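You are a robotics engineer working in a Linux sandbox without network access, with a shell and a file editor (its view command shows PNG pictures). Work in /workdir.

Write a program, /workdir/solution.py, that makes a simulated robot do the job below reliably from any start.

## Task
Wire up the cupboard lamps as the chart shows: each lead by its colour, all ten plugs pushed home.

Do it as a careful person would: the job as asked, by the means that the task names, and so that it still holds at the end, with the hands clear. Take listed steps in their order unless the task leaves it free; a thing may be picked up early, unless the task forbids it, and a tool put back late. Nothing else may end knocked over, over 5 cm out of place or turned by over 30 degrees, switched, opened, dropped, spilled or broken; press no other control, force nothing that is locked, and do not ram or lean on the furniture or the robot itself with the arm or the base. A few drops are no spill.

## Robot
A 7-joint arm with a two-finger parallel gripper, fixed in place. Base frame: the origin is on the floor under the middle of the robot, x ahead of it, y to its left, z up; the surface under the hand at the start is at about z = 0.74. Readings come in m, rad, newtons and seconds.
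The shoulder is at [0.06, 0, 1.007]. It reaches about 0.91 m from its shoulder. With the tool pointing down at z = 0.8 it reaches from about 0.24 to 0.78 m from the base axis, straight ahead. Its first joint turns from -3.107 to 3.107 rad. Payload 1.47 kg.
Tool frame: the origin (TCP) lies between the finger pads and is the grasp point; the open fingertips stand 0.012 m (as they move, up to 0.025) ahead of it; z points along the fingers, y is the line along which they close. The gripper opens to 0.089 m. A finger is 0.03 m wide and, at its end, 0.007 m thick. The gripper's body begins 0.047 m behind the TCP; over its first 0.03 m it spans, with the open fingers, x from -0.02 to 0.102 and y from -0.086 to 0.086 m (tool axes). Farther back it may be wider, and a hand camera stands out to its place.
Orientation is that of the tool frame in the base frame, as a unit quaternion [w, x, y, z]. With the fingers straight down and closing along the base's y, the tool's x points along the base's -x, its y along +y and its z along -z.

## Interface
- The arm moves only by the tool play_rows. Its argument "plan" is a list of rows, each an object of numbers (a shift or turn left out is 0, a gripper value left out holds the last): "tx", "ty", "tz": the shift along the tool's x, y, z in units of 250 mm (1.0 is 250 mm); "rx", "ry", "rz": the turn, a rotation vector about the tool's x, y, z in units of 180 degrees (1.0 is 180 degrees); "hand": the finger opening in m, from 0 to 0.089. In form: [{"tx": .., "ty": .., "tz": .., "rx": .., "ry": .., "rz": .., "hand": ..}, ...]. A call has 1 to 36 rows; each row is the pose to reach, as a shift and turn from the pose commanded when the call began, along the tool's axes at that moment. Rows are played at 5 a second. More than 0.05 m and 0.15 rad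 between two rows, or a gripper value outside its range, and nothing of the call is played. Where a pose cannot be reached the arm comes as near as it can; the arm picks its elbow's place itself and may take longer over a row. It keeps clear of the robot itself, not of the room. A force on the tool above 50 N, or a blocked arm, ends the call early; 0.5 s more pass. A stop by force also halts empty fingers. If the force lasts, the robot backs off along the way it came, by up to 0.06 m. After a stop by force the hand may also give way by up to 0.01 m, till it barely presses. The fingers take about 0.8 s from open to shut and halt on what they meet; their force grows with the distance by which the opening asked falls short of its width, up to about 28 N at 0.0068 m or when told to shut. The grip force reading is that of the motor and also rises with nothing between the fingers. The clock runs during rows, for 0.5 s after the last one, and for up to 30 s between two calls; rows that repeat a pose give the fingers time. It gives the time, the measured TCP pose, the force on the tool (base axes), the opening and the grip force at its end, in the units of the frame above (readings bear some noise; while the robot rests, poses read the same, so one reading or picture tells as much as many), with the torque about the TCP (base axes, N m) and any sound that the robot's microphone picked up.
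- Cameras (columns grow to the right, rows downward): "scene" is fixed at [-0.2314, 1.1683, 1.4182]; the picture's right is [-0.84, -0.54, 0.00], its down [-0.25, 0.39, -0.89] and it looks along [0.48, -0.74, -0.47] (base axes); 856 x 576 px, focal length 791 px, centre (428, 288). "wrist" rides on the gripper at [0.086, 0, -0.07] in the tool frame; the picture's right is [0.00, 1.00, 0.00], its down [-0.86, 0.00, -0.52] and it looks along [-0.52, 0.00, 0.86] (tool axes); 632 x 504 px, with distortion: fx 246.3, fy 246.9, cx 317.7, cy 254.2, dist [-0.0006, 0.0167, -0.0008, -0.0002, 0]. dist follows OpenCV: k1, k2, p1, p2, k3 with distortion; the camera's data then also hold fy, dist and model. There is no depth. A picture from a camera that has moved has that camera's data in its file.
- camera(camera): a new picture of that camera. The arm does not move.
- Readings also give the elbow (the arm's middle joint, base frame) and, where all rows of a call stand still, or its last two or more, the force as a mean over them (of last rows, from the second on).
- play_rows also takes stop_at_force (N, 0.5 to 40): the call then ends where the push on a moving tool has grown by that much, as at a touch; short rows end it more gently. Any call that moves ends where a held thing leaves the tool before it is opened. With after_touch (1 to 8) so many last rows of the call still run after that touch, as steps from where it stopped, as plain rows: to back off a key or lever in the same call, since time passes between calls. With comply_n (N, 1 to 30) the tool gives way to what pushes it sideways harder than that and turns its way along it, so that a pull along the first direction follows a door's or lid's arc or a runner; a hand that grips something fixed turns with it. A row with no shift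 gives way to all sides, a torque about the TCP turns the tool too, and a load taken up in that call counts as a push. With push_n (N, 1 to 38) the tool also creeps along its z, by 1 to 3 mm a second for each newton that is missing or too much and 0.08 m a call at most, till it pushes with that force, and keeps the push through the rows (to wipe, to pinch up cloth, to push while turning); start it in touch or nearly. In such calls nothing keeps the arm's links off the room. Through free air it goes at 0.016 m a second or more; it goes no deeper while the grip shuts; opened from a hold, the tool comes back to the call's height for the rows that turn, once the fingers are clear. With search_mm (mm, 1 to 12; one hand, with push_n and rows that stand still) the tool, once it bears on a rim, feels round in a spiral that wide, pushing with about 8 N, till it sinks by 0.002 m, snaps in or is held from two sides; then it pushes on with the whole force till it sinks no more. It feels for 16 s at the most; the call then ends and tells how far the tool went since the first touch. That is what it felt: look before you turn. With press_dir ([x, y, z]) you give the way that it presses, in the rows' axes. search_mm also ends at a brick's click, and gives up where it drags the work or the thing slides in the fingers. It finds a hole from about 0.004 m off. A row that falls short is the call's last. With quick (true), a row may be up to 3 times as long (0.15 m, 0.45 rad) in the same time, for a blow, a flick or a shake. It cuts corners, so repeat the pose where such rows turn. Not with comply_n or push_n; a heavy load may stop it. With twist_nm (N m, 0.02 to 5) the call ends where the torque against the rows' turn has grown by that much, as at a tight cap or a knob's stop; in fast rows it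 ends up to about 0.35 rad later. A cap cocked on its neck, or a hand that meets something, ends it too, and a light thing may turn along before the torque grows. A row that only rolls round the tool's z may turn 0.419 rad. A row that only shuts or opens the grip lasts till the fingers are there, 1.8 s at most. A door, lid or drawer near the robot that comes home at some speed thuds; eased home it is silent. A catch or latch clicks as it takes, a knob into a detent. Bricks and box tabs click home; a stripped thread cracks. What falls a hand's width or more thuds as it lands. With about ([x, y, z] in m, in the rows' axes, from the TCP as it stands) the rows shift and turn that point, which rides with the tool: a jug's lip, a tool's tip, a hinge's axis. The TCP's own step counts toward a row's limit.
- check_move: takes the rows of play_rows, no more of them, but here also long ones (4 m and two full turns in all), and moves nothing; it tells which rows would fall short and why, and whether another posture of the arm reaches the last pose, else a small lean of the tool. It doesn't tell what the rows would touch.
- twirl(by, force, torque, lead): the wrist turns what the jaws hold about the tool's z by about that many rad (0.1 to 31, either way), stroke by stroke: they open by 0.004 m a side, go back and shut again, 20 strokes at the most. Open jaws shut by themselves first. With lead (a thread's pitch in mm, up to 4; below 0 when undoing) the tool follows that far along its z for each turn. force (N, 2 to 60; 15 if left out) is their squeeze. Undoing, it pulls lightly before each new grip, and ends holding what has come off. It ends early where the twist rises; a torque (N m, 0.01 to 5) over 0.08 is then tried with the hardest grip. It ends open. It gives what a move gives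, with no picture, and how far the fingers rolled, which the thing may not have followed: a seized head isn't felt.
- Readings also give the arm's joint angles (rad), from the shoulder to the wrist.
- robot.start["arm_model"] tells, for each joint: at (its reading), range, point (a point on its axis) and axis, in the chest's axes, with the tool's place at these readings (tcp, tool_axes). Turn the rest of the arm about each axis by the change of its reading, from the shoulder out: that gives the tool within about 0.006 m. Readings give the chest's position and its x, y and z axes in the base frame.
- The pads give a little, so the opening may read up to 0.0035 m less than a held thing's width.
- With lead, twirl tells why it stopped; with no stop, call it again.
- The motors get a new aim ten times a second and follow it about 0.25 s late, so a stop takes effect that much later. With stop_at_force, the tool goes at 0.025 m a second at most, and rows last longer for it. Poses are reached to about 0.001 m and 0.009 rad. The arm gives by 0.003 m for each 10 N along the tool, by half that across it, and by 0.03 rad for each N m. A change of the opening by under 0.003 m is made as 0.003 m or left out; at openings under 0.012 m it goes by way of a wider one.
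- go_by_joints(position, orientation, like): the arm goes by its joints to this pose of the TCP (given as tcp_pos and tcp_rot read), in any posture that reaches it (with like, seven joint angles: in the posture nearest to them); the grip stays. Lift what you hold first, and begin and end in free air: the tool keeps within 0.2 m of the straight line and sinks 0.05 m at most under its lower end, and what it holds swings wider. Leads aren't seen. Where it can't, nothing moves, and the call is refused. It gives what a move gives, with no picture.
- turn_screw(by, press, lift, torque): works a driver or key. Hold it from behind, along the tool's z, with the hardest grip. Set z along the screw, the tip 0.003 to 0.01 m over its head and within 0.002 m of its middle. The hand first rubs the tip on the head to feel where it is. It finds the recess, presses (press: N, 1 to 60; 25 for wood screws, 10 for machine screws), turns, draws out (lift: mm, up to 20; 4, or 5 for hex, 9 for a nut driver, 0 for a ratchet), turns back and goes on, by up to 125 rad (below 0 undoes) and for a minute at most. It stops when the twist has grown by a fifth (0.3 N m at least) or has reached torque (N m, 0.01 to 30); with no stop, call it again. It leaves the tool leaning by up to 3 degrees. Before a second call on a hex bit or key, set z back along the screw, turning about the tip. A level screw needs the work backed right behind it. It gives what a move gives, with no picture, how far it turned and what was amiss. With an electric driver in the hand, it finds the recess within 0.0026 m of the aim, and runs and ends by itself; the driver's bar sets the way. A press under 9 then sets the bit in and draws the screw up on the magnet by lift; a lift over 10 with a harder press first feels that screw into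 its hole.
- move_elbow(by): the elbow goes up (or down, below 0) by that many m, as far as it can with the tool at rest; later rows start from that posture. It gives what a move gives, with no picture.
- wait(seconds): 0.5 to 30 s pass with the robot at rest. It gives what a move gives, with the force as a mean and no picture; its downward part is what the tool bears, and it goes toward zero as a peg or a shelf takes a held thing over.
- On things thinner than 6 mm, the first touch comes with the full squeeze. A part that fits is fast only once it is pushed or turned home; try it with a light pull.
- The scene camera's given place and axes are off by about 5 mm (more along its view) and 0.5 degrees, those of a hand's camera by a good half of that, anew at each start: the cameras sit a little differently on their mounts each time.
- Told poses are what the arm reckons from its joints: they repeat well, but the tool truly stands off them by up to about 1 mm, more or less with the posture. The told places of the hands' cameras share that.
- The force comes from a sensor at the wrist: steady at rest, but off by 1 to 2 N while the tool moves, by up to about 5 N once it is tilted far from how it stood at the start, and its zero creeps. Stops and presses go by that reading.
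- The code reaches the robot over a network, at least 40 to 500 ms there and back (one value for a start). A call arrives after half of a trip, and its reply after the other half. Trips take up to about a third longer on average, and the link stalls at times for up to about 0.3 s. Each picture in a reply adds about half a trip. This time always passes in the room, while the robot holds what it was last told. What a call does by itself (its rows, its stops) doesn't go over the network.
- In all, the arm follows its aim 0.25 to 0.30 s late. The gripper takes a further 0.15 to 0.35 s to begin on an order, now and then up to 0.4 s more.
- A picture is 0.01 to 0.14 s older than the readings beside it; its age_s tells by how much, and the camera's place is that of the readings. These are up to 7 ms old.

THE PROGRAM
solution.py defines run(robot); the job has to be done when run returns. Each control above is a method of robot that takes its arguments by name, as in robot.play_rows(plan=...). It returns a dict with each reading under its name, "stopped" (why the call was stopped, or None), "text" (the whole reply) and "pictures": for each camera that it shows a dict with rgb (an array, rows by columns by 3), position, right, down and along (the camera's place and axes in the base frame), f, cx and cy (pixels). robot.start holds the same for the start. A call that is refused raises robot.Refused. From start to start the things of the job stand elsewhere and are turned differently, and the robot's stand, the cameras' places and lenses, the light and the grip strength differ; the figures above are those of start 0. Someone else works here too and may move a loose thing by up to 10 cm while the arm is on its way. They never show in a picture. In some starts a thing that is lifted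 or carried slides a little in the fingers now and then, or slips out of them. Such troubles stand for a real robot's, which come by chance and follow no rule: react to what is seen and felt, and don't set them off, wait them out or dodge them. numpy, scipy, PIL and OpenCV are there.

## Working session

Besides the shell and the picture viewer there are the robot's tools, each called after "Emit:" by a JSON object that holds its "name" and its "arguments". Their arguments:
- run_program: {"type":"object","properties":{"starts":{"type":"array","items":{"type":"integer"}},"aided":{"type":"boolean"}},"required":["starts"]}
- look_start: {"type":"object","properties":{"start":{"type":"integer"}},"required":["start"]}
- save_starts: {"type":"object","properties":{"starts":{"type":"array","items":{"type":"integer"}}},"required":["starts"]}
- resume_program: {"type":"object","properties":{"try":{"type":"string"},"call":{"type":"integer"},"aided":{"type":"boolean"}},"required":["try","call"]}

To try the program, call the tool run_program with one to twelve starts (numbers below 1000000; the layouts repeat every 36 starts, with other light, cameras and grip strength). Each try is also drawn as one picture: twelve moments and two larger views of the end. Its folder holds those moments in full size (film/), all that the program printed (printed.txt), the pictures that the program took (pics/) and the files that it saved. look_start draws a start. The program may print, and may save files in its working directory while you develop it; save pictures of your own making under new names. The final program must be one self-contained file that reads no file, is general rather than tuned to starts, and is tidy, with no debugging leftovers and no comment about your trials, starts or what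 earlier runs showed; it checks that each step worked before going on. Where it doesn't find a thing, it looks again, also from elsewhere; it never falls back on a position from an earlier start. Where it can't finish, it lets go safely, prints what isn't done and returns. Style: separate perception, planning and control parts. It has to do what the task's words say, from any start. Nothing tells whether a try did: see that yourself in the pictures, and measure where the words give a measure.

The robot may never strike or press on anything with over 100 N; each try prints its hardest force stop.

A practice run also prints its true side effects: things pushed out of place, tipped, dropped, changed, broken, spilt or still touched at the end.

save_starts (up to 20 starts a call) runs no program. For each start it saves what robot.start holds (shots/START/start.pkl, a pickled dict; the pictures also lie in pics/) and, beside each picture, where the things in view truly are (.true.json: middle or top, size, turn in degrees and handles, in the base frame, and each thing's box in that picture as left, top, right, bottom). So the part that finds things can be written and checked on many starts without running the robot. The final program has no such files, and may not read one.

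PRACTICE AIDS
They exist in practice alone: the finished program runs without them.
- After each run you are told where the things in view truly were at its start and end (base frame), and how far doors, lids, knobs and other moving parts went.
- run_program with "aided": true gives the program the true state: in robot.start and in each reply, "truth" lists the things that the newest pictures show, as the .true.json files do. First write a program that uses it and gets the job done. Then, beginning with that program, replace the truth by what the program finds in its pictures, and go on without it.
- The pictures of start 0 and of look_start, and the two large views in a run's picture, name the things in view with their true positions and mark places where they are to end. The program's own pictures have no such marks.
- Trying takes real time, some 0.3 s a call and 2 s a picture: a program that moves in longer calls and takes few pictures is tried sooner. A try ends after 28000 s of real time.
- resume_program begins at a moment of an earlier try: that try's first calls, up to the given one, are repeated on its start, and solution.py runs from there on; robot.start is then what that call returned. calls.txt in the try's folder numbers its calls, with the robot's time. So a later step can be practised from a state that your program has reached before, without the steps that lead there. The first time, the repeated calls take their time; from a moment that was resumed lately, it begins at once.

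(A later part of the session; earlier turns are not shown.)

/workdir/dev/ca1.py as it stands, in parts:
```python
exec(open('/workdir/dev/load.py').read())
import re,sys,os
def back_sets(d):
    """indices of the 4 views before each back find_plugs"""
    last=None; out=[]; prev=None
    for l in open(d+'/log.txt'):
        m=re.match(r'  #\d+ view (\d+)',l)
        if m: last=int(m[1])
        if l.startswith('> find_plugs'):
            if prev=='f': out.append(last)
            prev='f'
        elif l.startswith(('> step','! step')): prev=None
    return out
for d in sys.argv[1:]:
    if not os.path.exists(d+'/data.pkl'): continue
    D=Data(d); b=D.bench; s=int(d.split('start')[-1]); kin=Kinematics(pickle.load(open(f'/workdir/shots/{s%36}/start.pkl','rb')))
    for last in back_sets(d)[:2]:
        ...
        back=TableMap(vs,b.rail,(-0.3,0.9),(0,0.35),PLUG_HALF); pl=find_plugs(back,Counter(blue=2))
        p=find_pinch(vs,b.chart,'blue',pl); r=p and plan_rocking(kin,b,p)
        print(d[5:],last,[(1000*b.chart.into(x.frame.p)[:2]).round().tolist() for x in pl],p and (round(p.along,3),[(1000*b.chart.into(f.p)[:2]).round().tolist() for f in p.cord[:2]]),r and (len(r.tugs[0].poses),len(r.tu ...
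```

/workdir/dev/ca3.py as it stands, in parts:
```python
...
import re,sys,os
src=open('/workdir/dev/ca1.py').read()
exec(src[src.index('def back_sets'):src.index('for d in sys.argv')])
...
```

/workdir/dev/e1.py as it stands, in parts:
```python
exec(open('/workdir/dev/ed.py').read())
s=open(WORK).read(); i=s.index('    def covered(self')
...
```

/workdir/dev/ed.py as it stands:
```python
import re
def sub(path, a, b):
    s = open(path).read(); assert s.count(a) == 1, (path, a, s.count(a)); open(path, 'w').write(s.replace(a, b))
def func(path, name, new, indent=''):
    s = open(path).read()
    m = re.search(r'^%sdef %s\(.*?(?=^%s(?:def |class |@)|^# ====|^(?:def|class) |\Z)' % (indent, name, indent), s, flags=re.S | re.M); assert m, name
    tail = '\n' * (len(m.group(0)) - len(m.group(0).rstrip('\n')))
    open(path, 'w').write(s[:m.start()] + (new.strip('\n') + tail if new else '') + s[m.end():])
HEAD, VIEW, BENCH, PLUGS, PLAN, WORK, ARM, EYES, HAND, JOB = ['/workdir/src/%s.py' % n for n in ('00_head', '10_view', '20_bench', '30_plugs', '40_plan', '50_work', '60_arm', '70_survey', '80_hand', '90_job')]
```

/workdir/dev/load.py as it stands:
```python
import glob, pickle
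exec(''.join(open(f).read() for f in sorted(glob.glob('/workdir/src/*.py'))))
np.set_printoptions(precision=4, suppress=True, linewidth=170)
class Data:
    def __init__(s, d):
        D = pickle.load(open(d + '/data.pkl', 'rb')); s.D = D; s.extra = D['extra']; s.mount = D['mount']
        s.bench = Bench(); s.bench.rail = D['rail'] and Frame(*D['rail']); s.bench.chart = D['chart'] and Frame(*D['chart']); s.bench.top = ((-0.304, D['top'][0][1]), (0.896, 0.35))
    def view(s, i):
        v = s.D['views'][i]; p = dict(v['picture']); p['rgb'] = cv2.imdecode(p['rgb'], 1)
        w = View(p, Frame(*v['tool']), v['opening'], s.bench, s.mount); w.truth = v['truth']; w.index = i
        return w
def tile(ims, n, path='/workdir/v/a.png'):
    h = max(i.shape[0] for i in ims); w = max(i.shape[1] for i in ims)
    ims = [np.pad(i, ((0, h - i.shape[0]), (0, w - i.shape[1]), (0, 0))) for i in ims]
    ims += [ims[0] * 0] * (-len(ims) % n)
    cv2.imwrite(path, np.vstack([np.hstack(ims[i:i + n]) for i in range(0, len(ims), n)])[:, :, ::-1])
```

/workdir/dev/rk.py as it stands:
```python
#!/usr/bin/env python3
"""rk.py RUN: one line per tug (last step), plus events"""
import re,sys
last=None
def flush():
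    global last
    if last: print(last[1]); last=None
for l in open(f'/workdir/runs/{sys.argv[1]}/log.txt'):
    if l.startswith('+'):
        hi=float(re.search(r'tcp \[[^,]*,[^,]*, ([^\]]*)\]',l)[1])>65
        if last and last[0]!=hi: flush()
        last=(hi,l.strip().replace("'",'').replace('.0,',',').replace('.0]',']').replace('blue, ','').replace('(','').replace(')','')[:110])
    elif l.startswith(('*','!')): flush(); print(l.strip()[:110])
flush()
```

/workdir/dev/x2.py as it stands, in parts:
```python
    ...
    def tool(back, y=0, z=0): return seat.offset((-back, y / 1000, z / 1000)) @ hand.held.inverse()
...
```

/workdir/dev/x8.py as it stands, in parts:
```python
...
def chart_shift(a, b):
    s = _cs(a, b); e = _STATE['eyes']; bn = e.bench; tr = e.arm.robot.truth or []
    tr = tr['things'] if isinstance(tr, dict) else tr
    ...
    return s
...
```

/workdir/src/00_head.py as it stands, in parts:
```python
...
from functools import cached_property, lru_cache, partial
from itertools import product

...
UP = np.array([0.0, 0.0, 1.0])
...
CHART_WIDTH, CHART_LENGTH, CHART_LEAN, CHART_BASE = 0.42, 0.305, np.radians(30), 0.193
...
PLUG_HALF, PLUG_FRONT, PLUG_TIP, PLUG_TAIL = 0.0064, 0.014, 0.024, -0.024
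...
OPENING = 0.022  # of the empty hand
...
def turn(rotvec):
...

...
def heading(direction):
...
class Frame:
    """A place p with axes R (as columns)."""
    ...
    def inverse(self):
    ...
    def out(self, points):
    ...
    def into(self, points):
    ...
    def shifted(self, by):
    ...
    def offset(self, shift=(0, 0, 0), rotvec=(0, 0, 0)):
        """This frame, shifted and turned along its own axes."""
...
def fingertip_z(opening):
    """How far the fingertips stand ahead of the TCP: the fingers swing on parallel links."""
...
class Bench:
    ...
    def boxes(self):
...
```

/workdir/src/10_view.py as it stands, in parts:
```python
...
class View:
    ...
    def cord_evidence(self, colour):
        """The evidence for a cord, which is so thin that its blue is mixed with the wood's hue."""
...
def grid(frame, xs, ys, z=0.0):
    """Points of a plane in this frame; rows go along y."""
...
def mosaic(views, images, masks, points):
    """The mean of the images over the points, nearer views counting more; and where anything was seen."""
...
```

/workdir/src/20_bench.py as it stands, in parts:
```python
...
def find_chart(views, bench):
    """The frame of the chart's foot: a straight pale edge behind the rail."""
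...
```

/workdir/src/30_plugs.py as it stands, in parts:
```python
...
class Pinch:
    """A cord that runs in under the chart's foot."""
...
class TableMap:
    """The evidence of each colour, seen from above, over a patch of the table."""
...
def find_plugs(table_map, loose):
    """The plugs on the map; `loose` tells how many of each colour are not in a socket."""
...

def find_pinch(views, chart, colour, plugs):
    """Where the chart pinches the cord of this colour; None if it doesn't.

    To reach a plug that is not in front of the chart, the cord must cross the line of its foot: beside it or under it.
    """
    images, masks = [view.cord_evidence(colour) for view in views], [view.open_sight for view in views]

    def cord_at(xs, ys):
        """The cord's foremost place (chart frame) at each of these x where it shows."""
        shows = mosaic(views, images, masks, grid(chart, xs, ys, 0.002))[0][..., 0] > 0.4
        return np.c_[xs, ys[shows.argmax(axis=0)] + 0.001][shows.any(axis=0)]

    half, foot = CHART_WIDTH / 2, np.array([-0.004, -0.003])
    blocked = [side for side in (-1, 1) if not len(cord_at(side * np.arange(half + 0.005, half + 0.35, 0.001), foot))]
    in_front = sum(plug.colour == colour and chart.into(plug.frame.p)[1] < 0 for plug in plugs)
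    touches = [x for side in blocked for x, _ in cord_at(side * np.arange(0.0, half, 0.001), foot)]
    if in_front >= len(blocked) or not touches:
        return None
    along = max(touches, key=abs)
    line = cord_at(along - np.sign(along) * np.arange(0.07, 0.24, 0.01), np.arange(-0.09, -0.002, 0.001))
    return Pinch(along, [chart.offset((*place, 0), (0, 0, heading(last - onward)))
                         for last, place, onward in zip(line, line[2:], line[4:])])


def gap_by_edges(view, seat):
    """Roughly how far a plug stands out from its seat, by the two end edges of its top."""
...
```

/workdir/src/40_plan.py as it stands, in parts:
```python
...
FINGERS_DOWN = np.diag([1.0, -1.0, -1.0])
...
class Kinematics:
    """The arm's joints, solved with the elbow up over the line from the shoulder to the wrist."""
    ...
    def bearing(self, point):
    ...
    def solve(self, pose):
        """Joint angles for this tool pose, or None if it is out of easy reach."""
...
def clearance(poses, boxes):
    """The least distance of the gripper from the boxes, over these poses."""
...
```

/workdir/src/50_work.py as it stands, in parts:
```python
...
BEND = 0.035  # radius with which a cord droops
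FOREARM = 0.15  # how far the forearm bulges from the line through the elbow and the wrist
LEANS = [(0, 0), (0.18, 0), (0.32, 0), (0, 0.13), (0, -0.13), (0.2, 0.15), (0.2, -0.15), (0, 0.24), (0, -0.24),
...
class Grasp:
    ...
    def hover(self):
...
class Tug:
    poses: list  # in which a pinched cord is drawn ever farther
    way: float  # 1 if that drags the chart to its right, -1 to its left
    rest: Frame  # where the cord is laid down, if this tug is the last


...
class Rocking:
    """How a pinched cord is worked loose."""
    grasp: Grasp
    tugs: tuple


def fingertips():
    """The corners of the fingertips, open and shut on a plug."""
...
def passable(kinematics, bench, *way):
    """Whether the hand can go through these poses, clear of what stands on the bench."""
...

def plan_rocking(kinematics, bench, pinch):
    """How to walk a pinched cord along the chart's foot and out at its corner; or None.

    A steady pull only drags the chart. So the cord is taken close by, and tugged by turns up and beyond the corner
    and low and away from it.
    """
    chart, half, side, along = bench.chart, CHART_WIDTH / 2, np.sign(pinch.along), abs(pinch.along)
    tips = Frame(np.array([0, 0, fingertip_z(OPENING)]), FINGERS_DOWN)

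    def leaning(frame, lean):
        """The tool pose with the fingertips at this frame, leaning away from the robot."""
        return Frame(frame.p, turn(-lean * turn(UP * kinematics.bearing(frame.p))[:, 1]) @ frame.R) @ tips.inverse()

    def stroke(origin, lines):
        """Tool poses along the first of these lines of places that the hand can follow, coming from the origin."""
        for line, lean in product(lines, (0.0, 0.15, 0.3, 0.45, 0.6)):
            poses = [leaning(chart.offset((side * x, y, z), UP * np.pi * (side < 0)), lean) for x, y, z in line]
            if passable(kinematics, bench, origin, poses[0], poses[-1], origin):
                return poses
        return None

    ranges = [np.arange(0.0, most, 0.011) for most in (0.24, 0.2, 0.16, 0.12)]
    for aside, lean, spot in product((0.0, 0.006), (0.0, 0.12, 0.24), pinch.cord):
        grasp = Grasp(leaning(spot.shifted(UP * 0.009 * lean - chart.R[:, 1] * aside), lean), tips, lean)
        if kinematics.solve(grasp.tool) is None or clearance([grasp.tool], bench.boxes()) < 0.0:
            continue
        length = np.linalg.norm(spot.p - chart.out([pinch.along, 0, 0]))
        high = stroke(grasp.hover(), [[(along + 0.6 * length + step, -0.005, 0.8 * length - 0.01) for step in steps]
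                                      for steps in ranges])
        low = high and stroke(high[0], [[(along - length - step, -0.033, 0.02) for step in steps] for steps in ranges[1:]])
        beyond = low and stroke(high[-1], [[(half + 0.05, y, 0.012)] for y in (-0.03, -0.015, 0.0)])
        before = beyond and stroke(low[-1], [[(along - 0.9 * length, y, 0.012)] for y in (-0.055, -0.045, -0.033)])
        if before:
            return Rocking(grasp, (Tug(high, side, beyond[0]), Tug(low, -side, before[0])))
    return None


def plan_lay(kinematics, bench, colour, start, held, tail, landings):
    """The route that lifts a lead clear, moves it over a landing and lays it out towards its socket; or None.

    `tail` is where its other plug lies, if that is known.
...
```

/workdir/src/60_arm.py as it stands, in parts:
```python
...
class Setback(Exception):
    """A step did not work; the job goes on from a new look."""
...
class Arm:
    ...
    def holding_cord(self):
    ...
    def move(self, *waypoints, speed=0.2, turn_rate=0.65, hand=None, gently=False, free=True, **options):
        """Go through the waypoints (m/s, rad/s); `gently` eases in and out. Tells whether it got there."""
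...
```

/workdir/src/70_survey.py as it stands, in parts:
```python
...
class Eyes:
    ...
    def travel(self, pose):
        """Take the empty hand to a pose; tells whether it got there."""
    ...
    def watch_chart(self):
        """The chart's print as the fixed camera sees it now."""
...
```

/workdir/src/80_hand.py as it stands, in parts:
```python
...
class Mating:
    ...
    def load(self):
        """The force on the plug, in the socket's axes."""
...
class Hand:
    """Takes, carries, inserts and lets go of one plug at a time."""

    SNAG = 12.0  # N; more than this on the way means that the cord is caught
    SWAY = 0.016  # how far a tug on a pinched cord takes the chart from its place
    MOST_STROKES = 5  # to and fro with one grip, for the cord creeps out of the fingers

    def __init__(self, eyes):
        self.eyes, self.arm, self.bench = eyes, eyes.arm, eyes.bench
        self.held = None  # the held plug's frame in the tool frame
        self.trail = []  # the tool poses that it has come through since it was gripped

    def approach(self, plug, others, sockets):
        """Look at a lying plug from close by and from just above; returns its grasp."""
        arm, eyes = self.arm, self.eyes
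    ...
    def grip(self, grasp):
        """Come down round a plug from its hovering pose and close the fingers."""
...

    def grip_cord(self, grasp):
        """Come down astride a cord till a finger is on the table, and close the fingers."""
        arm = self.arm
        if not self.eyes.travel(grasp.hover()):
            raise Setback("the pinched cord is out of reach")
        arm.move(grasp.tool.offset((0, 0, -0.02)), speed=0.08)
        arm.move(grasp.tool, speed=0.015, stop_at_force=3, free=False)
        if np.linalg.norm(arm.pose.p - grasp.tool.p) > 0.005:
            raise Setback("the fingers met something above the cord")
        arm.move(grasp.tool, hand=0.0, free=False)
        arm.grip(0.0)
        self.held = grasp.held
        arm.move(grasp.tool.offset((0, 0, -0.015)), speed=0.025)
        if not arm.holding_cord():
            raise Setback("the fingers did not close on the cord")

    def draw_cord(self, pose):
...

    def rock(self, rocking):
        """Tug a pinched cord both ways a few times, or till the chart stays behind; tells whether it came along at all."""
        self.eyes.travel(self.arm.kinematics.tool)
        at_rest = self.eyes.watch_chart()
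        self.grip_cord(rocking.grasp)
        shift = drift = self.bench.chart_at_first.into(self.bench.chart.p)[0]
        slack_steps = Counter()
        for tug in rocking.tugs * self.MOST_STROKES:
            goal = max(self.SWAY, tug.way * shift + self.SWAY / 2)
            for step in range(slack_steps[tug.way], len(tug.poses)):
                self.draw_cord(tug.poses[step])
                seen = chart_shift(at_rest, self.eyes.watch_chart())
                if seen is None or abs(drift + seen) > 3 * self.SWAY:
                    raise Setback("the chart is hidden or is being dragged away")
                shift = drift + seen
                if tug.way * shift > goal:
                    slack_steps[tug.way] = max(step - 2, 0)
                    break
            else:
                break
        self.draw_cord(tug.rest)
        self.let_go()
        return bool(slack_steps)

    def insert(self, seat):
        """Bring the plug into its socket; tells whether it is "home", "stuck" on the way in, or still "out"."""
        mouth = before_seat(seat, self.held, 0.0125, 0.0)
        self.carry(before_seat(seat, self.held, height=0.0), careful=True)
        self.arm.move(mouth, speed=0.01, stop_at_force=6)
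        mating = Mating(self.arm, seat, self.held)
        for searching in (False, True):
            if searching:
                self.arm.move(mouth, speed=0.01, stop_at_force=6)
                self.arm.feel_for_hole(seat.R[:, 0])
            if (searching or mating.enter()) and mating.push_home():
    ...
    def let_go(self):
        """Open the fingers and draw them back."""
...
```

```bash
cd /workdir && for r in 018_start5 019_start5 020_start32 021_start32 022_start32 023_start32 024_start5 027_start32 028_start5; do echo "== $r"; grep '^\*' runs/$r/log.txt | sed "s/'//g; s/\.0,/,/g; s/\.0\]/]/g; s/blue, //g" | cut -c1-130 | awk 'NR<=12'; done
```

```text
== 018_start5
* start tcp [310, 38, 30] F [-0.1, 0.6, 1.3] [([-198, -127], ), ([315, 43], ), (wiri, [4, 95], -100.0)]
* up tcp [310, 38, 34] F [0.1, 0.1, -0.1] [([-198, -127], ), ([315, 43], ), (wiri, [4, 95], -100.0)]
* (0, -0.02) tcp [310, 17, 34] F [0.1, 0.3, -0.1] [([-198, -127], ), ([315, 23], ), (wiri, [4, 95], -100.0)]
* (0, -0.02) tcp [310, -2, 34] F [0.1, 0, -0.1] [([-198, -127], ), ([316, 4], ), (wiri, [4, 95], -100.0)]
* (0.005, -0.02) tcp [315, -22, 34] F [-1, 0.5, -0.1] [([-198, -127], ), ([320, -17], ), (wiri, [5, 95], -100.0)]
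* (0.01, -0.005) tcp [323, -26, 35] F [-3.2, 4.3, -1.2] [([-194, -125], ), ([328, -20], ), (wiri, [13, 92], -100.0)]
* (0.01, -0.005) tcp [323, -26, 34] F [0.3, 1.4, 0.7] [([-193, -125], ), ([328, -20], ), (wiri, [14, 91], -100.0)]
* (0.01, -0.005) tcp [323, -26, 34] F [0.1, 0.1, 0.2] [([-193, -125], ), ([328, -19], ), (wiri, [14, 91], -100.0)]
* (0.01, -0.005) tcp [323, -26, 34] F [-0, 0.6, 1.2] [([-193, -125], ), ([328, -19], ), (wiri, [14, 91], -100.0)]
* (0.01, -0.005) tcp [323, -26, 34] F [0.1, 1.4, 0.5] [([-193, -125], ), ([328, -20], ), (wiri, [14, 91], -100.0)]
== 019_start5
* start tcp [310, 8, 34] F [0.2, 0.3, -0.1] [([-198, -127], ), ([316, 14], ), (wiri, [4, 95], -100.0)]
* pull tcp [313, 8, 34] F [0.3, 0.2, 0] [([-198, -127], ), ([318, 14], ), (wiri, [4, 95], -100.0)]
* pull tcp [316, 8, 33] F [-0, 0.2, 0] [([-198, -127], ), ([321, 14], ), (wiri, [4, 95], -100.0)]
* pull tcp [319, 8, 34] F [-1.2, 0.2, -0.1] [([-197, -127], ), ([324, 14], ), (wiri, [8, 95], -100.0)]
* waited tcp [319, 8, 34] F [-1, 0.1, -0.2] [([-197, -127], ), ([324, 14], ), (wiri, [8, 95], -100.0)]
* pull tcp [322, 8, 34] F [-0.9, 0, -0.1] [([-195, -127], ), ([327, 14], ), (wiri, [16, 94], -99.0)]
* waited tcp [322, 8, 34] F [-0.5, 0, -0.1] [([-195, -127], ), ([327, 14], ), (wiri, [16, 94], -99.0)]
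* pull tcp [325, 8, 34] F [-0.9, 0.3, -0.4] [([-191, -125], ), ([330, 14], ), (wiri, [25, 94], -98.0)]
* waited tcp [325, 8, 34] F [-0.7, 0.1, -0.3] [([-191, -125], ), ([330, 14], ), (wiri, [25, 94], -98.0)]
* pull tcp [328, 7, 34] F [-1, 0.1, -0.2] [([-187, -124], ), ([334, 13], ), (wiri, [35, 94], -97.0)]
* waited tcp [328, 7, 34] F [-1, 0.1, -0.2] [([-187, -124], ), ([334, 13], ), (wiri, [35, 94], -97.0)]
* wiggled tcp [331, 8, 34] F [-1.1, 0, -0.2] [([-183, -124], ), ([336, 14], ), (wiri, [45, 92], -97.0)]
== 020_start32
* start tcp [-100, -80, 30] F [0.4, 0.4, 0] [([-106, -82], ), ([403, 100], ), (wiri, [6, 95], -99.0)]
* pull tcp [-103, -80, 30] F [1.4, 0.2, 0.3] [([-109, -82], ), ([398, 99], ), (wiri, [2, 95], -100.0)]
* pull tcp [-108, -79, 30] F [0.9, 0.1, 0] [([-113, -82], ), ([393, 98], ), (wiri, [-3, 94], -101.0)]
* pull tcp [-111, -80, 30] F [1.3, 0.2, 0.3] [([-117, -81], ), ([390, 97], ), (wiri, [-7, 92], -102.0)]
* pull tcp [-116, -80, 31] F [1.4, 0.4, 0.1] [([-121, -82], ), ([385, 96], ), (wiri, [-11, 91], -103.0)]
* pull tcp [-119, -80, 30] F [1, 0.4, 0.2] [([-124, -82], ), ([382, 96], ), (wiri, [-14, 91], -103.0)]
* pull tcp [-120, -81, 30] F [0.3, 0.2, 0.2] [([-126, -83], ), ([380, 95], ), (wiri, [-17, 90], -104.0)]
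* pull tcp [-123, -82, 31] F [0.7, 0, 0.4] [([-129, -84], ), ([376, 95], ), (wiri, [-20, 90], -104.0)]
* pull tcp [-123, -82, 31] F [0.7, 0.3, 0.4] [([-129, -84], ), ([376, 95], ), (wiri, [-20, 90], -104.0)]
* pull tcp [-125, -84, 30] F [0.6, 0.5, 0.6] [([-132, -86], ), ([373, 94], ), (wiri, [-23, 89], -105.0)]
* pull tcp [-126, -85, 30] F [0.4, -0, 0.6] [([-132, -87], ), ([373, 94], ), (wiri, [-24, 89], -105.0)]
* pull tcp [-128, -86, 31] F [0.8, 0.4, 0.1] [([-133, -88], ), ([371, 93], ), (wiri, [-26, 89], -106.0)]
== 021_start32
* True -0.0083
* down tcp [60, -10, 31] F [0.3, 0.6, 0.4] [([-105, -81], ), ([403, 100], ), (wiri, [6, 96], -99.0)]
* push tcp [72, -10, 30] F [0.2, -0.1, 0.5] [([-105, -81], ), ([403, 100], ), (wiri, [6, 96], -99.0)]
* push tcp [84, -10, 30] F [0.6, 0.3, 0.7] [([-105, -81], ), ([403, 100], ), (wiri, [6, 96], -99.0)]
* push tcp [96, -10, 30] F [0, -0.1, 0.6] [([-105, -81], ), ([403, 100], ), (wiri, [6, 96], -99.0)]
* push tcp [108, -10, 30] F [0.4, 0.3, 0.9] [([-105, -81], ), ([403, 100], ), (wiri, [6, 96], -99.0)]
* push tcp [120, -10, 30] F [0.1, 0.1, 0.5] [([-105, -81], ), ([403, 100], ), (wiri, [6, 96], -99.0)]
* push tcp [133, -10, 30] F [0.4, 0.1, 0.7] [([-105, -81], ), ([403, 100], ), (wiri, [6, 96], -99.0)]
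* push tcp [144, -10, 30] F [0.2, 0.6, 0.5] [([-105, -81], ), ([403, 100], ), (wiri, [6, 96], -99.0)]
* push tcp [156, -10, 30] F [0.3, 0.4, 0.6] [([-105, -81], ), ([403, 100], ), (wiri, [6, 96], -99.0)]
== 022_start32
* True -0.0057
* down tcp [85, -13, 25] F [-0.9, 1.7, 3] [([-105, -81], ), ([403, 100], ), (wiri, [6, 96], -99.0)]
* push tcp [96, -12, 25] F [-1.2, -0.4, 3.3] [([-104, -81], ), ([403, 100], ), (wiri, [6, 96], -99.0)]
* push tcp [108, -13, 25] F [-1.9, -0.1, 3.4] [([-99, -80], ), ([403, 100], ), (wiri, [6, 96], -99.0)]
* push tcp [121, -13, 24] F [-2.2, -0.3, 3.7] [([-81, -79], ), ([402, 100], ), (wiri, [7, 98], -99.0)]
* push tcp [133, -13, 25] F [-2.2, -0.3, 3.6] [([-68, -80], ), ([397, 99], ), (wiri, [14, 96], -98.0)]
* push tcp [145, -12, 24] F [-2.4, 0.5, 3.4] [([-56, -81], ), ([398, 100], ), (wiri, [27, 95], -97.0)]
* push tcp [157, -13, 25] F [-2.1, -0.2, 3.2] [([-45, -82], ), ([409, 105], ), (wiri, [42, 93], -96.0)]
* push tcp [169, -13, 24] F [-2.5, 0.2, 3.3] [([-31, -82], ), ([432, 113], ), (wiri, [52, 91], -95.0)]
* push tcp [181, -12, 25] F [-1.8, -0, 3.7] [([-15, -83], ), (wiri, [66, 89], -94.0)]
== 023_start32
* start tcp [-100, -80, 31] F [0.3, 0, 0.3] [([-105, -81], ), ([403, 100], ), (wiri, [6, 95], -99.0)]
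* over tcp [-95, -55, 31] F [0.1, 0.2, 0.7] [([-100, -57], ), ([403, 100], ), (wiri, [6, 95], -99.0)]
* B 0.170 tcp [293, -29, 206] F [-0.4, 0.4, -0.8] [([287, -31], ), ([405, 89], ), (wiri, [42, 96], -95.0)]
* B 0.203 tcp [325, -29, 207] F [-0.4, 0.2, -0.7] [([319, -32], ), ([408, 92], ), (wiri, [69, 93], -93.0)]
* B 0.235 tcp [357, -29, 207] F [-0.3, 0.1, -0.3] [([352, -31], ), ([412, 94], ), (wiri, [97, 87], -92.0)]
* over tcp [3, -44, 30] F [0.4, 0.4, 0.6] [([-2, -46], ), ([424, 109], ), (wiri, [97, 87], -92.0)]
* A 0.210 tcp [-37, -46, 31] F [1.6, 0.4, 0.5] [([-42, -47], ), ([426, 109], ), (wiri, [59, 82], -97.0)]
* A 0.185 tcp [-61, -46, 31] F [1.3, 0.5, 0.1] [([-66, -47], ), ([425, 110], ), (wiri, [34, 82], -101.0)]
* over tcp [299, -27, 196] F [0.2, -0.4, -0.3] [([294, -29], ), ([428, 94], ), (wiri, [34, 82], -101.0)]
* B 0.202 tcp [324, -28, 207] F [-0.7, 0.1, -0.4] [([319, -31], ), ([428, 94], ), (wiri, [47, 85], -98.0)]
* B 0.218 tcp [340, -29, 208] F [-0.7, 0.4, -0.5] [([335, -31], ), ([429, 95], ), (wiri, [61, 85], -97.0)]
* B 0.235 tcp [357, -29, 207] F [-0.3, 0.5, -0.2] [([352, -31], ), ([430, 96], ), (wiri, [75, 86], -95.0)]
== 024_start5
* L 0.114
* start tcp [310, 37, 40] F [0, 0, -0.2] [([-198, -127], ), ([316, 44], ), (wiri, [4, 95], -100.0)]
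* B tcp [322, -3, 114] F [-0.6, 0.4, -1.5] [([-155, -115], ), ([327, 3], ), (wiri, [52, 83], -99.0)]
* over tcp [239, -32, 43] F [0.5, 0.1, 0.2] [([-156, -115], ), ([245, -26], ), (wiri, [50, 83], -99.0)]
* A 0.210 tcp [157, -32, 41] F [1.4, 0, 0] [([-192, -113], ), ([162, -25], ), (wiri, [-18, 93], -103.0)]
* A 0.185 tcp [132, -32, 41] F [0.7, 0.1, -0.1] [([-202, -112], ), ([137, -26], ), (wiri, [-39, 98], -105.0)]
* B tcp [321, -3, 115] F [-0.4, 0.2, -1.5] [([-149, -100], ), ([327, 4], ), (wiri, [51, 90], -98.0)]
* over tcp [238, -31, 44] F [0.9, 0.3, 0] [([-147, -100], ), ([243, -25], ), (wiri, [51, 90], -98.0)]
* A 0.210 tcp [145, -31, 42] F [1.1, 0.1, -0.2] [([-177, -100], ), ([150, -25], ), (wiri, [-5, 91], -104.0)]
* A 0.185 tcp [120, -31, 42] F [1.3, -0.1, -0.2] [([-195, -99], ), ([126, -25], ), (wiri, [-25, 94], -105.0)]
* B tcp [321, -3, 115] F [-0.5, 0.2, -1.3] [([-148, -94], ), ([327, 3], ), (wiri, [37, 100], -98.0)]
* over tcp [238, -31, 44] F [0.1, 0, -0.1] [([-140, -92], ), ([243, -25], ), (wiri, [37, 100], -98.0)]
== 027_start32
* pinch 0.1376
* tcp [261, -15, 74] F [0.03, 0.41, -0.3] w 0.0024 [([97, -35], ), (wiri, [80, 84], -95.0)]
* tcp [100, -33, 43] F [1.07, 0.28, 0.6] w 0.0024 [([-70, -48], ), ([418, 108], ), (wiri, [44, 78], -101.0)]
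* tcp [261, -15, 74] F [-0.35, 0.25, 0.3] w 0.002 [([96, -29], ), ([420, 93], ), (wiri, [70, 82], -97.0)]
* tcp [100, -34, 42] F [0.95, 0.36, 0.6] w 0.002 [([-71, -39], ), ([422, 110], ), (wiri, [44, 79], -101.0)]
* tcp [261, -15, 73] F [-0.33, 0.15, 0.1] w 0.0017 [([95, -26], ), ([426, 94], ), (wiri, [64, 82], -98.0)]
* tcp [99, -33, 43] F [1.28, 0.21, 0.3] w 0.0017 [([-71, -32], ), ([425, 111], ), (wiri, [43, 80], -102.0)]
* tcp [261, -15, 73] F [-0.21, 0.07, 0.1] w 0.0014 [([95, -26], ), ([428, 95], ), (wiri, [51, 83], -100.0)]
* tcp [99, -33, 43] F [1.43, 0.54, 0.4] w 0.0014 [([-71, -32], ), ([422, 110], ), (wiri, [44, 83], -101.0)]
* tcp [261, -15, 73] F [-0.21, 0.07, 0.2] w 0.0014 [([96, -31], ), (wiri, [44, 83], -101.0)]
* tcp [100, -32, 43] F [1.02, -0.03, 0.2] w 0.0014 [([-70, -31], ), ([417, 106], ), (wiri, [44, 83], -101.0)]
* tcp [261, -15, 74] F [-0.08, -0.12, 0.2] w 0.0014 [([96, -24], ), ([419, 91], ), (wiri, [44, 83], -101.0)]
== 028_start5
* p tcp [150, -36, 51] F [-0.2, -0, 0.2] [([-161, -116], ), (wiri, [1, 95], -101.0)]
* p tcp [190, -31, 55] F [-0.2, 0.2, 0.1] [([-120, -104], ), (wiri, [1, 95], -101.0)]
* p tcp [220, -25, 60] F [-0.1, 0.1, 0] [([-91, -97], ), ([309, 47], ), (wiri, [1, 95], -101.0)]
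* p tcp [257, -21, 65] F [-0.7, 0.3, -0.4] [([-55, -89], ), ([304, 42], ), (wiri, [1, 95], -101.0)]
* p tcp [300, -21, 100] F [-0.4, 0.2, -1] [([-4, -80], ), ([333, 105], ), (wiri, [59, 87], -97.0)]
```

```bash
cd /workdir && for v in src_1840_plugrock src_2000_plugtugs; do echo "=== $v"; cat dev/bak/$v/*.py | awk '/^def plan_(rock|tug)/{p=1} p&&/^def /&&!/plan_(rock|tug)/{p=0} p' | head -40; done
```

```text
=== src_1840_plugrock
def plan_rocking(kinematics, bench, plug, start, held):
    """Strokes that walk a pinched cord along the chart's foot and out at its corner; or None.

    A straight pull only drags the chart. So each stroke passes the corner, tugs low along the foot and then
    high beyond the corner, which shifts the chart to and fro about its place.
    """
    chart, half, side = bench.chart, CHART_WIDTH / 2, np.sign(plug.catch)
    lying = plug.frame.out([PLUG_TAIL, 0, 0])
    length = np.linalg.norm(lying - chart.out([plug.catch, 0, 0]))
    from_behind = side * chart.into(lying)[0] > half

    def tail_at(along, before, height):
        return start.shifted(chart.out([side * along, -before, height]) - (start @ held).out([PLUG_TAIL, 0, 0]))

    corner, high = tail_at(half + 0.01, 0.028, 0.025), tail_at(half + 0.025 + 0.6 * length, 0.0, 0.8 * length)
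    depths = np.maximum(half - abs(plug.catch) - 0.012 * np.arange(12), 0.0)
    lows = [tail_at(half - 0.025 - length + from_behind * (depth + 0.02), 0.028, 0.018) for depth in depths]
    if passable(kinematics, bench, start, corner, lows[-1], high, corner):
        return [(corner, low, high) for low in lows]
    return None


=== src_2000_plugtugs
def plan_tugs(kinematics, bench, plug, start, held):
    """Two tugs that, by turns, walk a pinched cord along the chart's foot and out at its corner; or None.

    A steady pull only drags the chart. One tug goes up and beyond the corner, the other low and away from it.
    """
    chart, half, side = bench.chart, CHART_WIDTH / 2, np.sign(plug.catch)
    tail = plug.frame.out([PLUG_TAIL, 0, 0])
    length, depth = np.linalg.norm(tail - chart.out([plug.catch, 0, 0])), half - abs(plug.catch)
    detour = 2 * depth + 0.02 if side * chart.into(tail)[0] > half else 0.0
    yaw = heading(chart.R[:, 0] * np.sign(start.R[:, 0] @ chart.R[:, 0]))

    def tug(way, first, most, origin):
        places = [chart.out([way * step, 0, 0] + first * [side, 1, 1]) for step in np.arange(0, most, 0.011)]
        outward = kinematics.bearing(places[-1])
        leaning = [turn(-lean * turn(UP * outward)[:, 1]) @ tool_axes(yaw) for lean in (0, 0.17, 0.34, 0.5)]
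        for axes in leaning + [tool_axes(outward, 0, pitch) for pitch in (0.9, 1.3)]:
            poses = [Frame(place - axes @ held.out([PLUG_TAIL, 0, 0]), axes) for place in places]
            if passable(kinematics, bench, origin, poses[0], poses[-1], origin):
                return Tug(poses, way)
        return None

    for slant in (0.65, 0.5, 0.35):
        above = np.array([half - depth + length * np.sin(slant) - 0.02, 0.0, length * np.cos(slant)])
        high = tug(side, above, 0.09 + 2 * depth, start)
        low = high and tug(-side, np.array([half - depth - length + detour + 0.02, -0.034, 0.02]), 0.1, high.poses[0])
        if low:
            return high, low
    return None
```

```bash
cd /workdir && for r in 030_start32 030_start5 030_start24; do echo "== $r"; python3 dev/rk.py $r | head -24 | cut -c1-100; done
```

```text
== 030_start32
* pinch blue 0.1371 chart [0.6841, 0.325, 0.74] -99.4747
+ tcp [205, -5, 92] w 0.0027 shift 0.0223 [[58, -23], [398, 85], wiri, [29, 97]]
+ tcp [19, -33, 45] w 0.0027 shift -0.0187 [[-140, -22], [371, 93], wiri, [-14, 88]]
+ tcp [217, -5, 92] w 0.0024 shift 0.0169 [[67, -8], [369, 82], wiri, [24, 95]]
+ tcp [20, -34, 45] w 0.0024 shift -0.017 [[-137, -8], [368, 97], wiri, [-11, 90]]
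+ tcp [239, -5, 92] w 0.002 shift 0.0252 [[89, -7], [372, 85], wiri, [33, 97]]
+ tcp [8, -33, 45] w 0.002 shift -0.0252 [[-148, -7], [356, 92], wiri, [-17, 91]]
+ tcp [260, -5, 92] w 0.0017 shift 0.0253 [[110, -6], [360, 82], wiri, [34, 99]]
+ tcp [9, -33, 45] w 0.0014 shift -0.0205 [[-147, -6], [358, 94], wiri, [-11, 93]]
+ tcp [294, -5, 91] w 0.0007 shift 0.0208 [[144, -15], [354, 84], wiri, [30, 99]]
! step  SETBACK the pinched cord was lost or could not be moved
* pinch blue None chart [0.686, 0.3228, 0.74] -101.9747
! step  SETBACK no plug that can be taken is in sight
* pinch blue None chart [0.6857, 0.323, 0.74] -101.9747
! step  SETBACK no plug that can be taken is in sight
* pinch blue None chart [0.6859, 0.3228, 0.74] -101.9747
! step  SETBACK no plug that can be taken is in sight
* pinch blue None chart [0.6859, 0.323, 0.74] -101.9747
! step  SETBACK no plug that can be taken is in sight
* pinch blue None chart [0.6865, 0.3243, 0.74] -101.9747
! step  SETBACK no plug that can be taken is in sight
* pinch blue None chart [0.6862, 0.3239, 0.74] -101.9747
! step  SETBACK no plug that can be taken is in sight
== 030_start5
* pinch blue 0.1765 chart [0.8478, 0.2588, 0.74] -100.0124
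+ tcp [268, -8, 92] w 0.0016 shift 0.0184 [[-12, -72], [331, 56], wiri, [23, 98]]
+ tcp [61, -42, 42] w 0.0016 shift -0.0203 [[-135, -129], [270, 56], wiri, [-19, 92]]
+ tcp [291, -8, 93] w 0.0016 shift 0.0188 [[10, -74], [300, 106], wiri, [27, 100]]
+ tcp [61, -42, 43] w 0.0016 shift -0.0208 [[-125, -127], [254, 74], wiri, [-14, 97]]
+ tcp [313, -9, 93] w 0.0016 shift 0.0261 [[32, -71], [264, 125], wiri, [37, 102]]
+ tcp [51, -42, 42] w 0.0016 shift -0.0247 [[-115, -127], [238, 72], wiri, [-14, 99]]
+ tcp [323, -9, 93] w 0.0016 shift 0.0192 [[42, -71], [253, 120], wiri, [33, 107]]
+ tcp [51, -43, 42] w 0.0016 shift -0.0215 [[-97, -125], [236, 70], wiri, [-10, 100]]
+ tcp [334, -9, 93] w 0.0016 shift 0.0171 [[53, -69], [251, 113], wiri, [32, 107]]
+ tcp [50, -42, 42] w 0.0016 shift -0.0173 [[-85, -124], [233, 71], wiri, [-5, 103]]
+ tcp [346, -9, 93] w 0.0016 shift 0.0165 [[65, -69], [251, 104], wiri, [32, 108]]
+ tcp [40, -43, 43] w 0.0016 shift -0.0208 [[-68, -124], [226, 58], wiri, [-9, 100]]
+ tcp [367, -9, 93] w 0.0016 shift 0.0238 [[81, -53], [256, 97], wiri, [38, 106]]
+ tcp [40, -42, 42] w 0.0016 shift -0.0162 [[230, 56], wiri, [-3, 102]]
+ tcp [378, -9, 93] w 0.0016 shift 0.0244 [[97, -68], [260, 91], wiri, [40, 109]]
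+ tcp [28, -43, 42] w 0.0016 shift -0.0161 [[232, 42], wiri, [-3, 102]]
+ tcp [378, -9, 94] w 0.0016 shift 0.0171 [[96, -59], [250, 77], wiri, [32, 107]]
+ tcp [18, -42, 42] w 0.0016 shift -0.0201 [[216, 38], wiri, [-8, 100]]
+ tcp [400, -9, 93] w 0.0016 shift 0.0203 [[120, -67], [253, 70], wiri, [35, 107]]
+ tcp [18, -42, 42] w 0.0013 shift -0.0162 [[221, 36], wiri, [-2, 104]]
+ tcp [400, -9, 93] w 0.0013 shift 0.0113 [[123, -70], [245, 59], wiri, [26, 108]]
+ tcp [-15, -42, 43] w 0.0005 shift -0.014 [[189, -22], wiri, [1, 106]]
! step  SETBACK the pinched cord was lost or could not be moved
== 030_start24
* pinch blue -0.1988 chart [0.6676, 0.2038, 0.74] -84.5611
+ tcp [-272, -14, 104] w 0.0022 shift -0.0239 [[-242, 76], [62, -55], wiri, [-22, 97]]
+ tcp [-30, -32, 45] w 0.0022 shift 0.0174 [[-214, -18], wiri, [14, 94]]
+ tcp [-381, -14, 103] w 0.0019 shift 0.0066 [[-359, 65], [-45, -39], wiri, [14, 94]]
+ tcp [-52, -33, 45] w 0.0015 shift 0.0184 [[-223, 6], [-21, -43], wiri, [14, 94]]
+ tcp [-381, -13, 104] w 0.0007 shift 0.0065 [[-340, 51], [-82, -35], wiri, [14, 94]]
+ tcp [-74, -33, 46] w 0.0007 shift 0.0191 [[-232, 26], [-75, -42], wiri, [14, 94]]
+ tcp [-381, -13, 103] w 0.0007 shift 0.0067 [[-340, 34], [-140, -35], wiri, [14, 94]]
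+ tcp [-85, -34, 45] w 0.0007 shift 0.0193 [[-237, 37], [-123, -49], wiri, [14, 94]]
+ tcp [-381, -13, 103] w 0.0007 shift 0.0066 [[-344, 41], [-128, -46], wiri, [14, 94]]
+ tcp [-85, -32, 45] w 0.0007 shift -0.0886 [[-235, 39], [-125, -51], wiri, [14, 94]]
! step  SETBACK the chart is hidden or is being dragged away
* pinch blue None chart [0.6688, 0.1852, 0.74] -81.0611
! step  SETBACK the lead could not be moved on
* pinch blue None chart [0.6687, 0.1848, 0.74] -81.0611
```

```bash
cd /workdir && cp -r src dev/bak/src_0130 && python3 - <<'EOF'
exec(open('/workdir/dev/ed.py').read())
sub(WORK,'''    way: float  # 1 if that drags the chart to its right, -1 to its left
    rest: Frame  # where the cord is laid down, if this tug is the last
''','''    way: float  # 1 if that drags the chart to its right, -1 to its left
''')
sub(WORK,'''    grasp: Grasp
    tugs: tuple
''','''    grasp: Grasp
    low: Tug  # away from the corner
    high: Tug  # beyond the corner
    rest: Frame  # where the cord is laid down when the high tug has freed it
''')
sub(WORK,'''FOREARM = 0.15''','''SKIM = 0.02  # how far above the table a cord is drawn along
FOREARM = 0.15''')
func(WORK,'plan_rocking','''
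def plan_rocking(kinematics, bench, pinch):
    """How to walk a pinched cord along the chart's foot and out at its corner; or None.

    A steady pull only drags the chart. So the cord is taken close by, and tugged by turns low and away from the corner
    and up and beyond it. In the low tug the fingers are upright, so that they can take a fresh hold on the table.
    """
    chart, half, side, along = bench.chart, CHART_WIDTH / 2, np.sign(pinch.along), abs(pinch.along)
    tips = Frame(np.array([0, 0, fingertip_z(OPENING)]), FINGERS_DOWN)

    def leaning(frame, lean):
        """The tool pose with the fingertips at this frame, leaning away from the robot."""
        return Frame(frame.p, turn(-lean * turn(UP * kinematics.bearing(frame.p))[:, 1]) @ frame.R) @ tips.inverse()

    def place(x, y, z):
        return chart.offset((side * x, y, z), UP * np.pi * (side < 0))

    def stroke(origin, lines):
        """Tool poses along the first of these lines of places that the hand can follow, coming from the origin."""
        for line, lean in product(lines, (0.0, 0.15, 0.3, 0.45, 0.6)):
            poses = [leaning(place(*point), lean) for point in line]
            if passable(kinematics, bench, origin, poses[0], poses[-1], origin):
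                return poses
        return None

    def upright(x):
        """The upright tool pose at this x that is nearest to the foot and has room down to the table; or None."""
        poses = (leaning(place(x, y, SKIM), 0.0) for y in np.arange(-0.035, -0.13, -0.005))
        pose = next((pose for pose in poses if kinematics.solve(pose) is not None), None)
        return pose if pose is not None and clearance([pose.shifted(-UP * SKIM)], bench.boxes()) > 0.002 else None

    for aside, lean, spot in product((0.0, 0.006), (0.0, 0.12, 0.24), pinch.cord):
        grasp = Grasp(leaning(spot.shifted(UP * 0.009 * lean - chart.R[:, 1] * aside), lean), tips, lean)
        if kinematics.solve(grasp.tool) is None or clearance([grasp.tool], bench.boxes()) < 0.0:
            continue
        length = np.linalg.norm(spot.p - chart.out([pinch.along, 0, 0]))
        low = list(takewhile(bool, map(upright, along - 0.8 * length - np.arange(0.0, 0.2, 0.011))))
        lines = [[(along + 0.6 * length + 0.9 * step, -0.005, 0.8 * length - 0.01 + 0.4 * step)
                  for step in np.arange(0.0, most, 0.011)] for most in (0.28, 0.22, 0.16)]
        high = len(low) > 6 and stroke(low[0], lines)
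        rest = high and stroke(high[-1], [[(half + 0.05, y, 0.012)] for y in (-0.03, -0.015, 0.0)])
        if rest:
            return Rocking(grasp, Tug(low, -side), Tug(high, side), rest[0])
    return None
''')
sub(HEAD,'from itertools import product','from itertools import product, takewhile')
sub(HAND,'''    MOST_STROKES = 5  # to and fro with one grip, for the cord creeps out of the fingers
''','''    MOST_STROKES = 24  # to and fro
    FULL_HOLD = 0.002  # the fingers come closer than this as a cord creeps out over their tips
''')
func(HAND,'grip_cord','''
    def pick_cord(self, tool):
        """Come down astride a cord till a finger is on the table, close the fingers and lift it."""
        arm = self.arm
        arm.move(tool, speed=0.015, stop_at_force=3, free=False)
        if np.linalg.norm(arm.pose.p - tool.p) > 0.005:
            raise Setback("the fingers met something above the cord")
        if arm.width < OPENING / 2:
            arm.grip(0.013)
        arm.move(tool, hand=0.0, free=False)
        arm.grip(0.0)
        arm.move(tool.offset((0, 0, -SKIM)), speed=0.025)
        if not arm.holding_cord():
            raise Setback("the fingers did not close on the cord")
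''','    ')
func(HAND,'rock','''
    def rock(self, rocking):
        """Tug a pinched cord both ways till the chart stays behind; tells whether it came along at all."""
        arm, eyes = self.arm, self.eyes
        eyes.travel(arm.kinematics.tool)
        at_rest = eyes.watch_chart()
        if not eyes.travel(rocking.grasp.hover()):
            raise Setback("the pinched cord is out of reach")
        arm.move(rocking.grasp.tool.offset((0, 0, -SKIM)), speed=0.08)
        self.held = rocking.grasp.held
        self.pick_cord(rocking.grasp.tool)
        shift = drift = self.bench.chart_at_first.into(self.bench.chart.p)[0]
        slack_steps = Counter()
        for tug in [rocking.low, rocking.high] * self.MOST_STROKES + [rocking.low]:
            before = shift
            for step in range(slack_steps[tug.way], len(tug.poses)):
                self.draw_cord(tug.poses[step])
                seen = chart_shift(at_rest, eyes.watch_chart())
                if seen is None or abs(drift + seen) > 3 * self.SWAY:
                    raise Setback("the chart is hidden or is being dragged away")
                shift = drift + seen
                if tug.way * shift > max(self.SWAY, tug.way * before + self.SWAY / 2):
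                    break
            if tug.way * (shift - before) > self.SWAY / 2:
                slack_steps[tug.way] = max(step - 2, 0)
            elif slack_steps or tug is rocking.high:
                break
            if tug is rocking.low and arm.width < self.FULL_HOLD:
                self.pick_cord(arm.aim.shifted(-UP * SKIM))
        if tug is rocking.high:
            self.draw_cord(rocking.rest)
        self.let_go()
        return bool(slack_steps)
''','    ')
func(PLUGS,'find_pinch','''
def find_pinch(views, chart, colour, plugs):
    """Where the chart pinches the cord of this colour; None if it doesn't.

    To reach a plug that is not in front of the chart, the cord must cross the line of its foot: beside it or under it.
    """
    images, masks = [view.cord_evidence(colour) for view in views], [view.open_sight for view in views]

    def cord_at(xs, ys):
        """The cord's foremost place (chart frame) at each of these x where it shows."""
        shows = mosaic(views, images, masks, grid(chart, xs, ys, 0.002))[0][..., 0] > 0.4
        return np.c_[xs, ys[shows.argmax(axis=0)] + 0.001][shows.any(axis=0)]

    half, foot = CHART_WIDTH / 2, np.array([-0.004, -0.003])
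    depths = [chart.into(plug.frame.p)[1] for plug in plugs if plug.colour == colour]
    blocked = [side for side in (-1, 1)
               if len(depths) < 2 or not len(cord_at(side * np.arange(half + 0.005, half + 0.35, 0.001), foot))]
    touches = [x for side in blocked for x, _ in cord_at(side * np.arange(0.0, half, 0.001), foot)]
    if sum(depth < 0 for depth in depths) >= len(blocked) or not touches:
        return None
    along = max(touches, key=abs)
    line = cord_at(along - np.sign(along) * np.arange(0.07, 0.24, 0.01), np.arange(-0.09, -0.002, 0.001))
    return Pinch(along, [chart.offset((*place, 0), (0, 0, heading(last - onward)))
                         for last, place, onward in zip(line, line[2:], line[4:])])
''')
EOF
cat > dev/ca4.py <<'EOF'
exec(open('/workdir/dev/load.py').read())
import re,sys,os,time
src=open('/workdir/dev/ca1.py').read()
exec(src[src.index('def back_sets'):src.index('for d in sys.argv')])
for d in sys.argv[1:]:
    if not os.path.exists(d+'/data.pkl'): continue
    bs=back_sets(d)
    if not bs: continue
    D=Data(d); b=D.bench; s=int(d.split('start')[-1]); kin=Kinematics(pickle.load(open(f'/workdir/shots/{s%36}/start.pkl','rb')))
    for last in bs[:1]:
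        b.chart=find_chart([D.view(i) for i in range(last-6,last-3)],b)
        if b.chart is None: continue
        vs=[D.view(i) for i in range(last-3,last+1)]
        back=TableMap(vs,b.rail,(-0.3,0.9),(0,0.35),PLUG_HALF); pl=find_plugs(back,Counter(blue=2))
        p=find_pinch(vs,b.chart,'blue',pl); t=time.time(); r=p and plan_rocking(kin,b,p)
        mm=lambda f:(1000*b.chart.into(f.out([0,0,0.025]))).round().astype(int).tolist()
        if p: print(d[5:],s%36,last,round(float(p.along),3),r and (r.grasp.cost,mm(r.grasp.tool),'low',len(r.low.poses),[mm(x) for x in r.low.poses[::5]+r.low.poses[-1:]],'high',len(r.high.poses),mm(r.high.poses[0]),mm(r.high.poses[-1])),round(time.time()-t,1),flush=True)
EOF
python3 dev/ca4.py runs/039_* runs/038_start240 runs/033_start96
```

```text
039_start104 32 20 0.135 (0.0, [45, -34, 0], 'low', 18, [[58, -35, 20], [3, -35, 20], [-52, -35, 20], [-107, -80, 20], [-129, -105, 20]], 'high', 26, [193, -5, 67], [440, -5, 177]) 0.2
039_start113 5 20 0.181 None 0.4
039_start41 5 20 0.184 None 0.4
039_start68 32 20 0.134 (0.0, [44, -33, 0], 'low', 18, [[57, -35, 20], [2, -35, 20], [-53, -35, 20], [-108, -75, 20], [-130, -100, 20]], 'high', 26, [192, -5, 67], [439, -5, 177]) 0.1
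038_start240 24 84 -0.198 (0.0, [-108, -25, 0], 'low', 19, [[-123, -35, 20], [-68, -35, 20], [-13, -35, 20], [42, -35, 20], [75, -35, 20]], 'high', 20, [-254, -5, 65], [-442, -5, 148]) 0.1
033_start96 24 20 -0.198 (0.0, [-108, -25, 0], 'low', 19, [[-123, -35, 20], [-68, -35, 20], [-13, -35, 20], [42, -35, 20], [75, -35, 20]], 'high', 20, [-254, -5, 65], [-442, -5, 148]) 0.1
```

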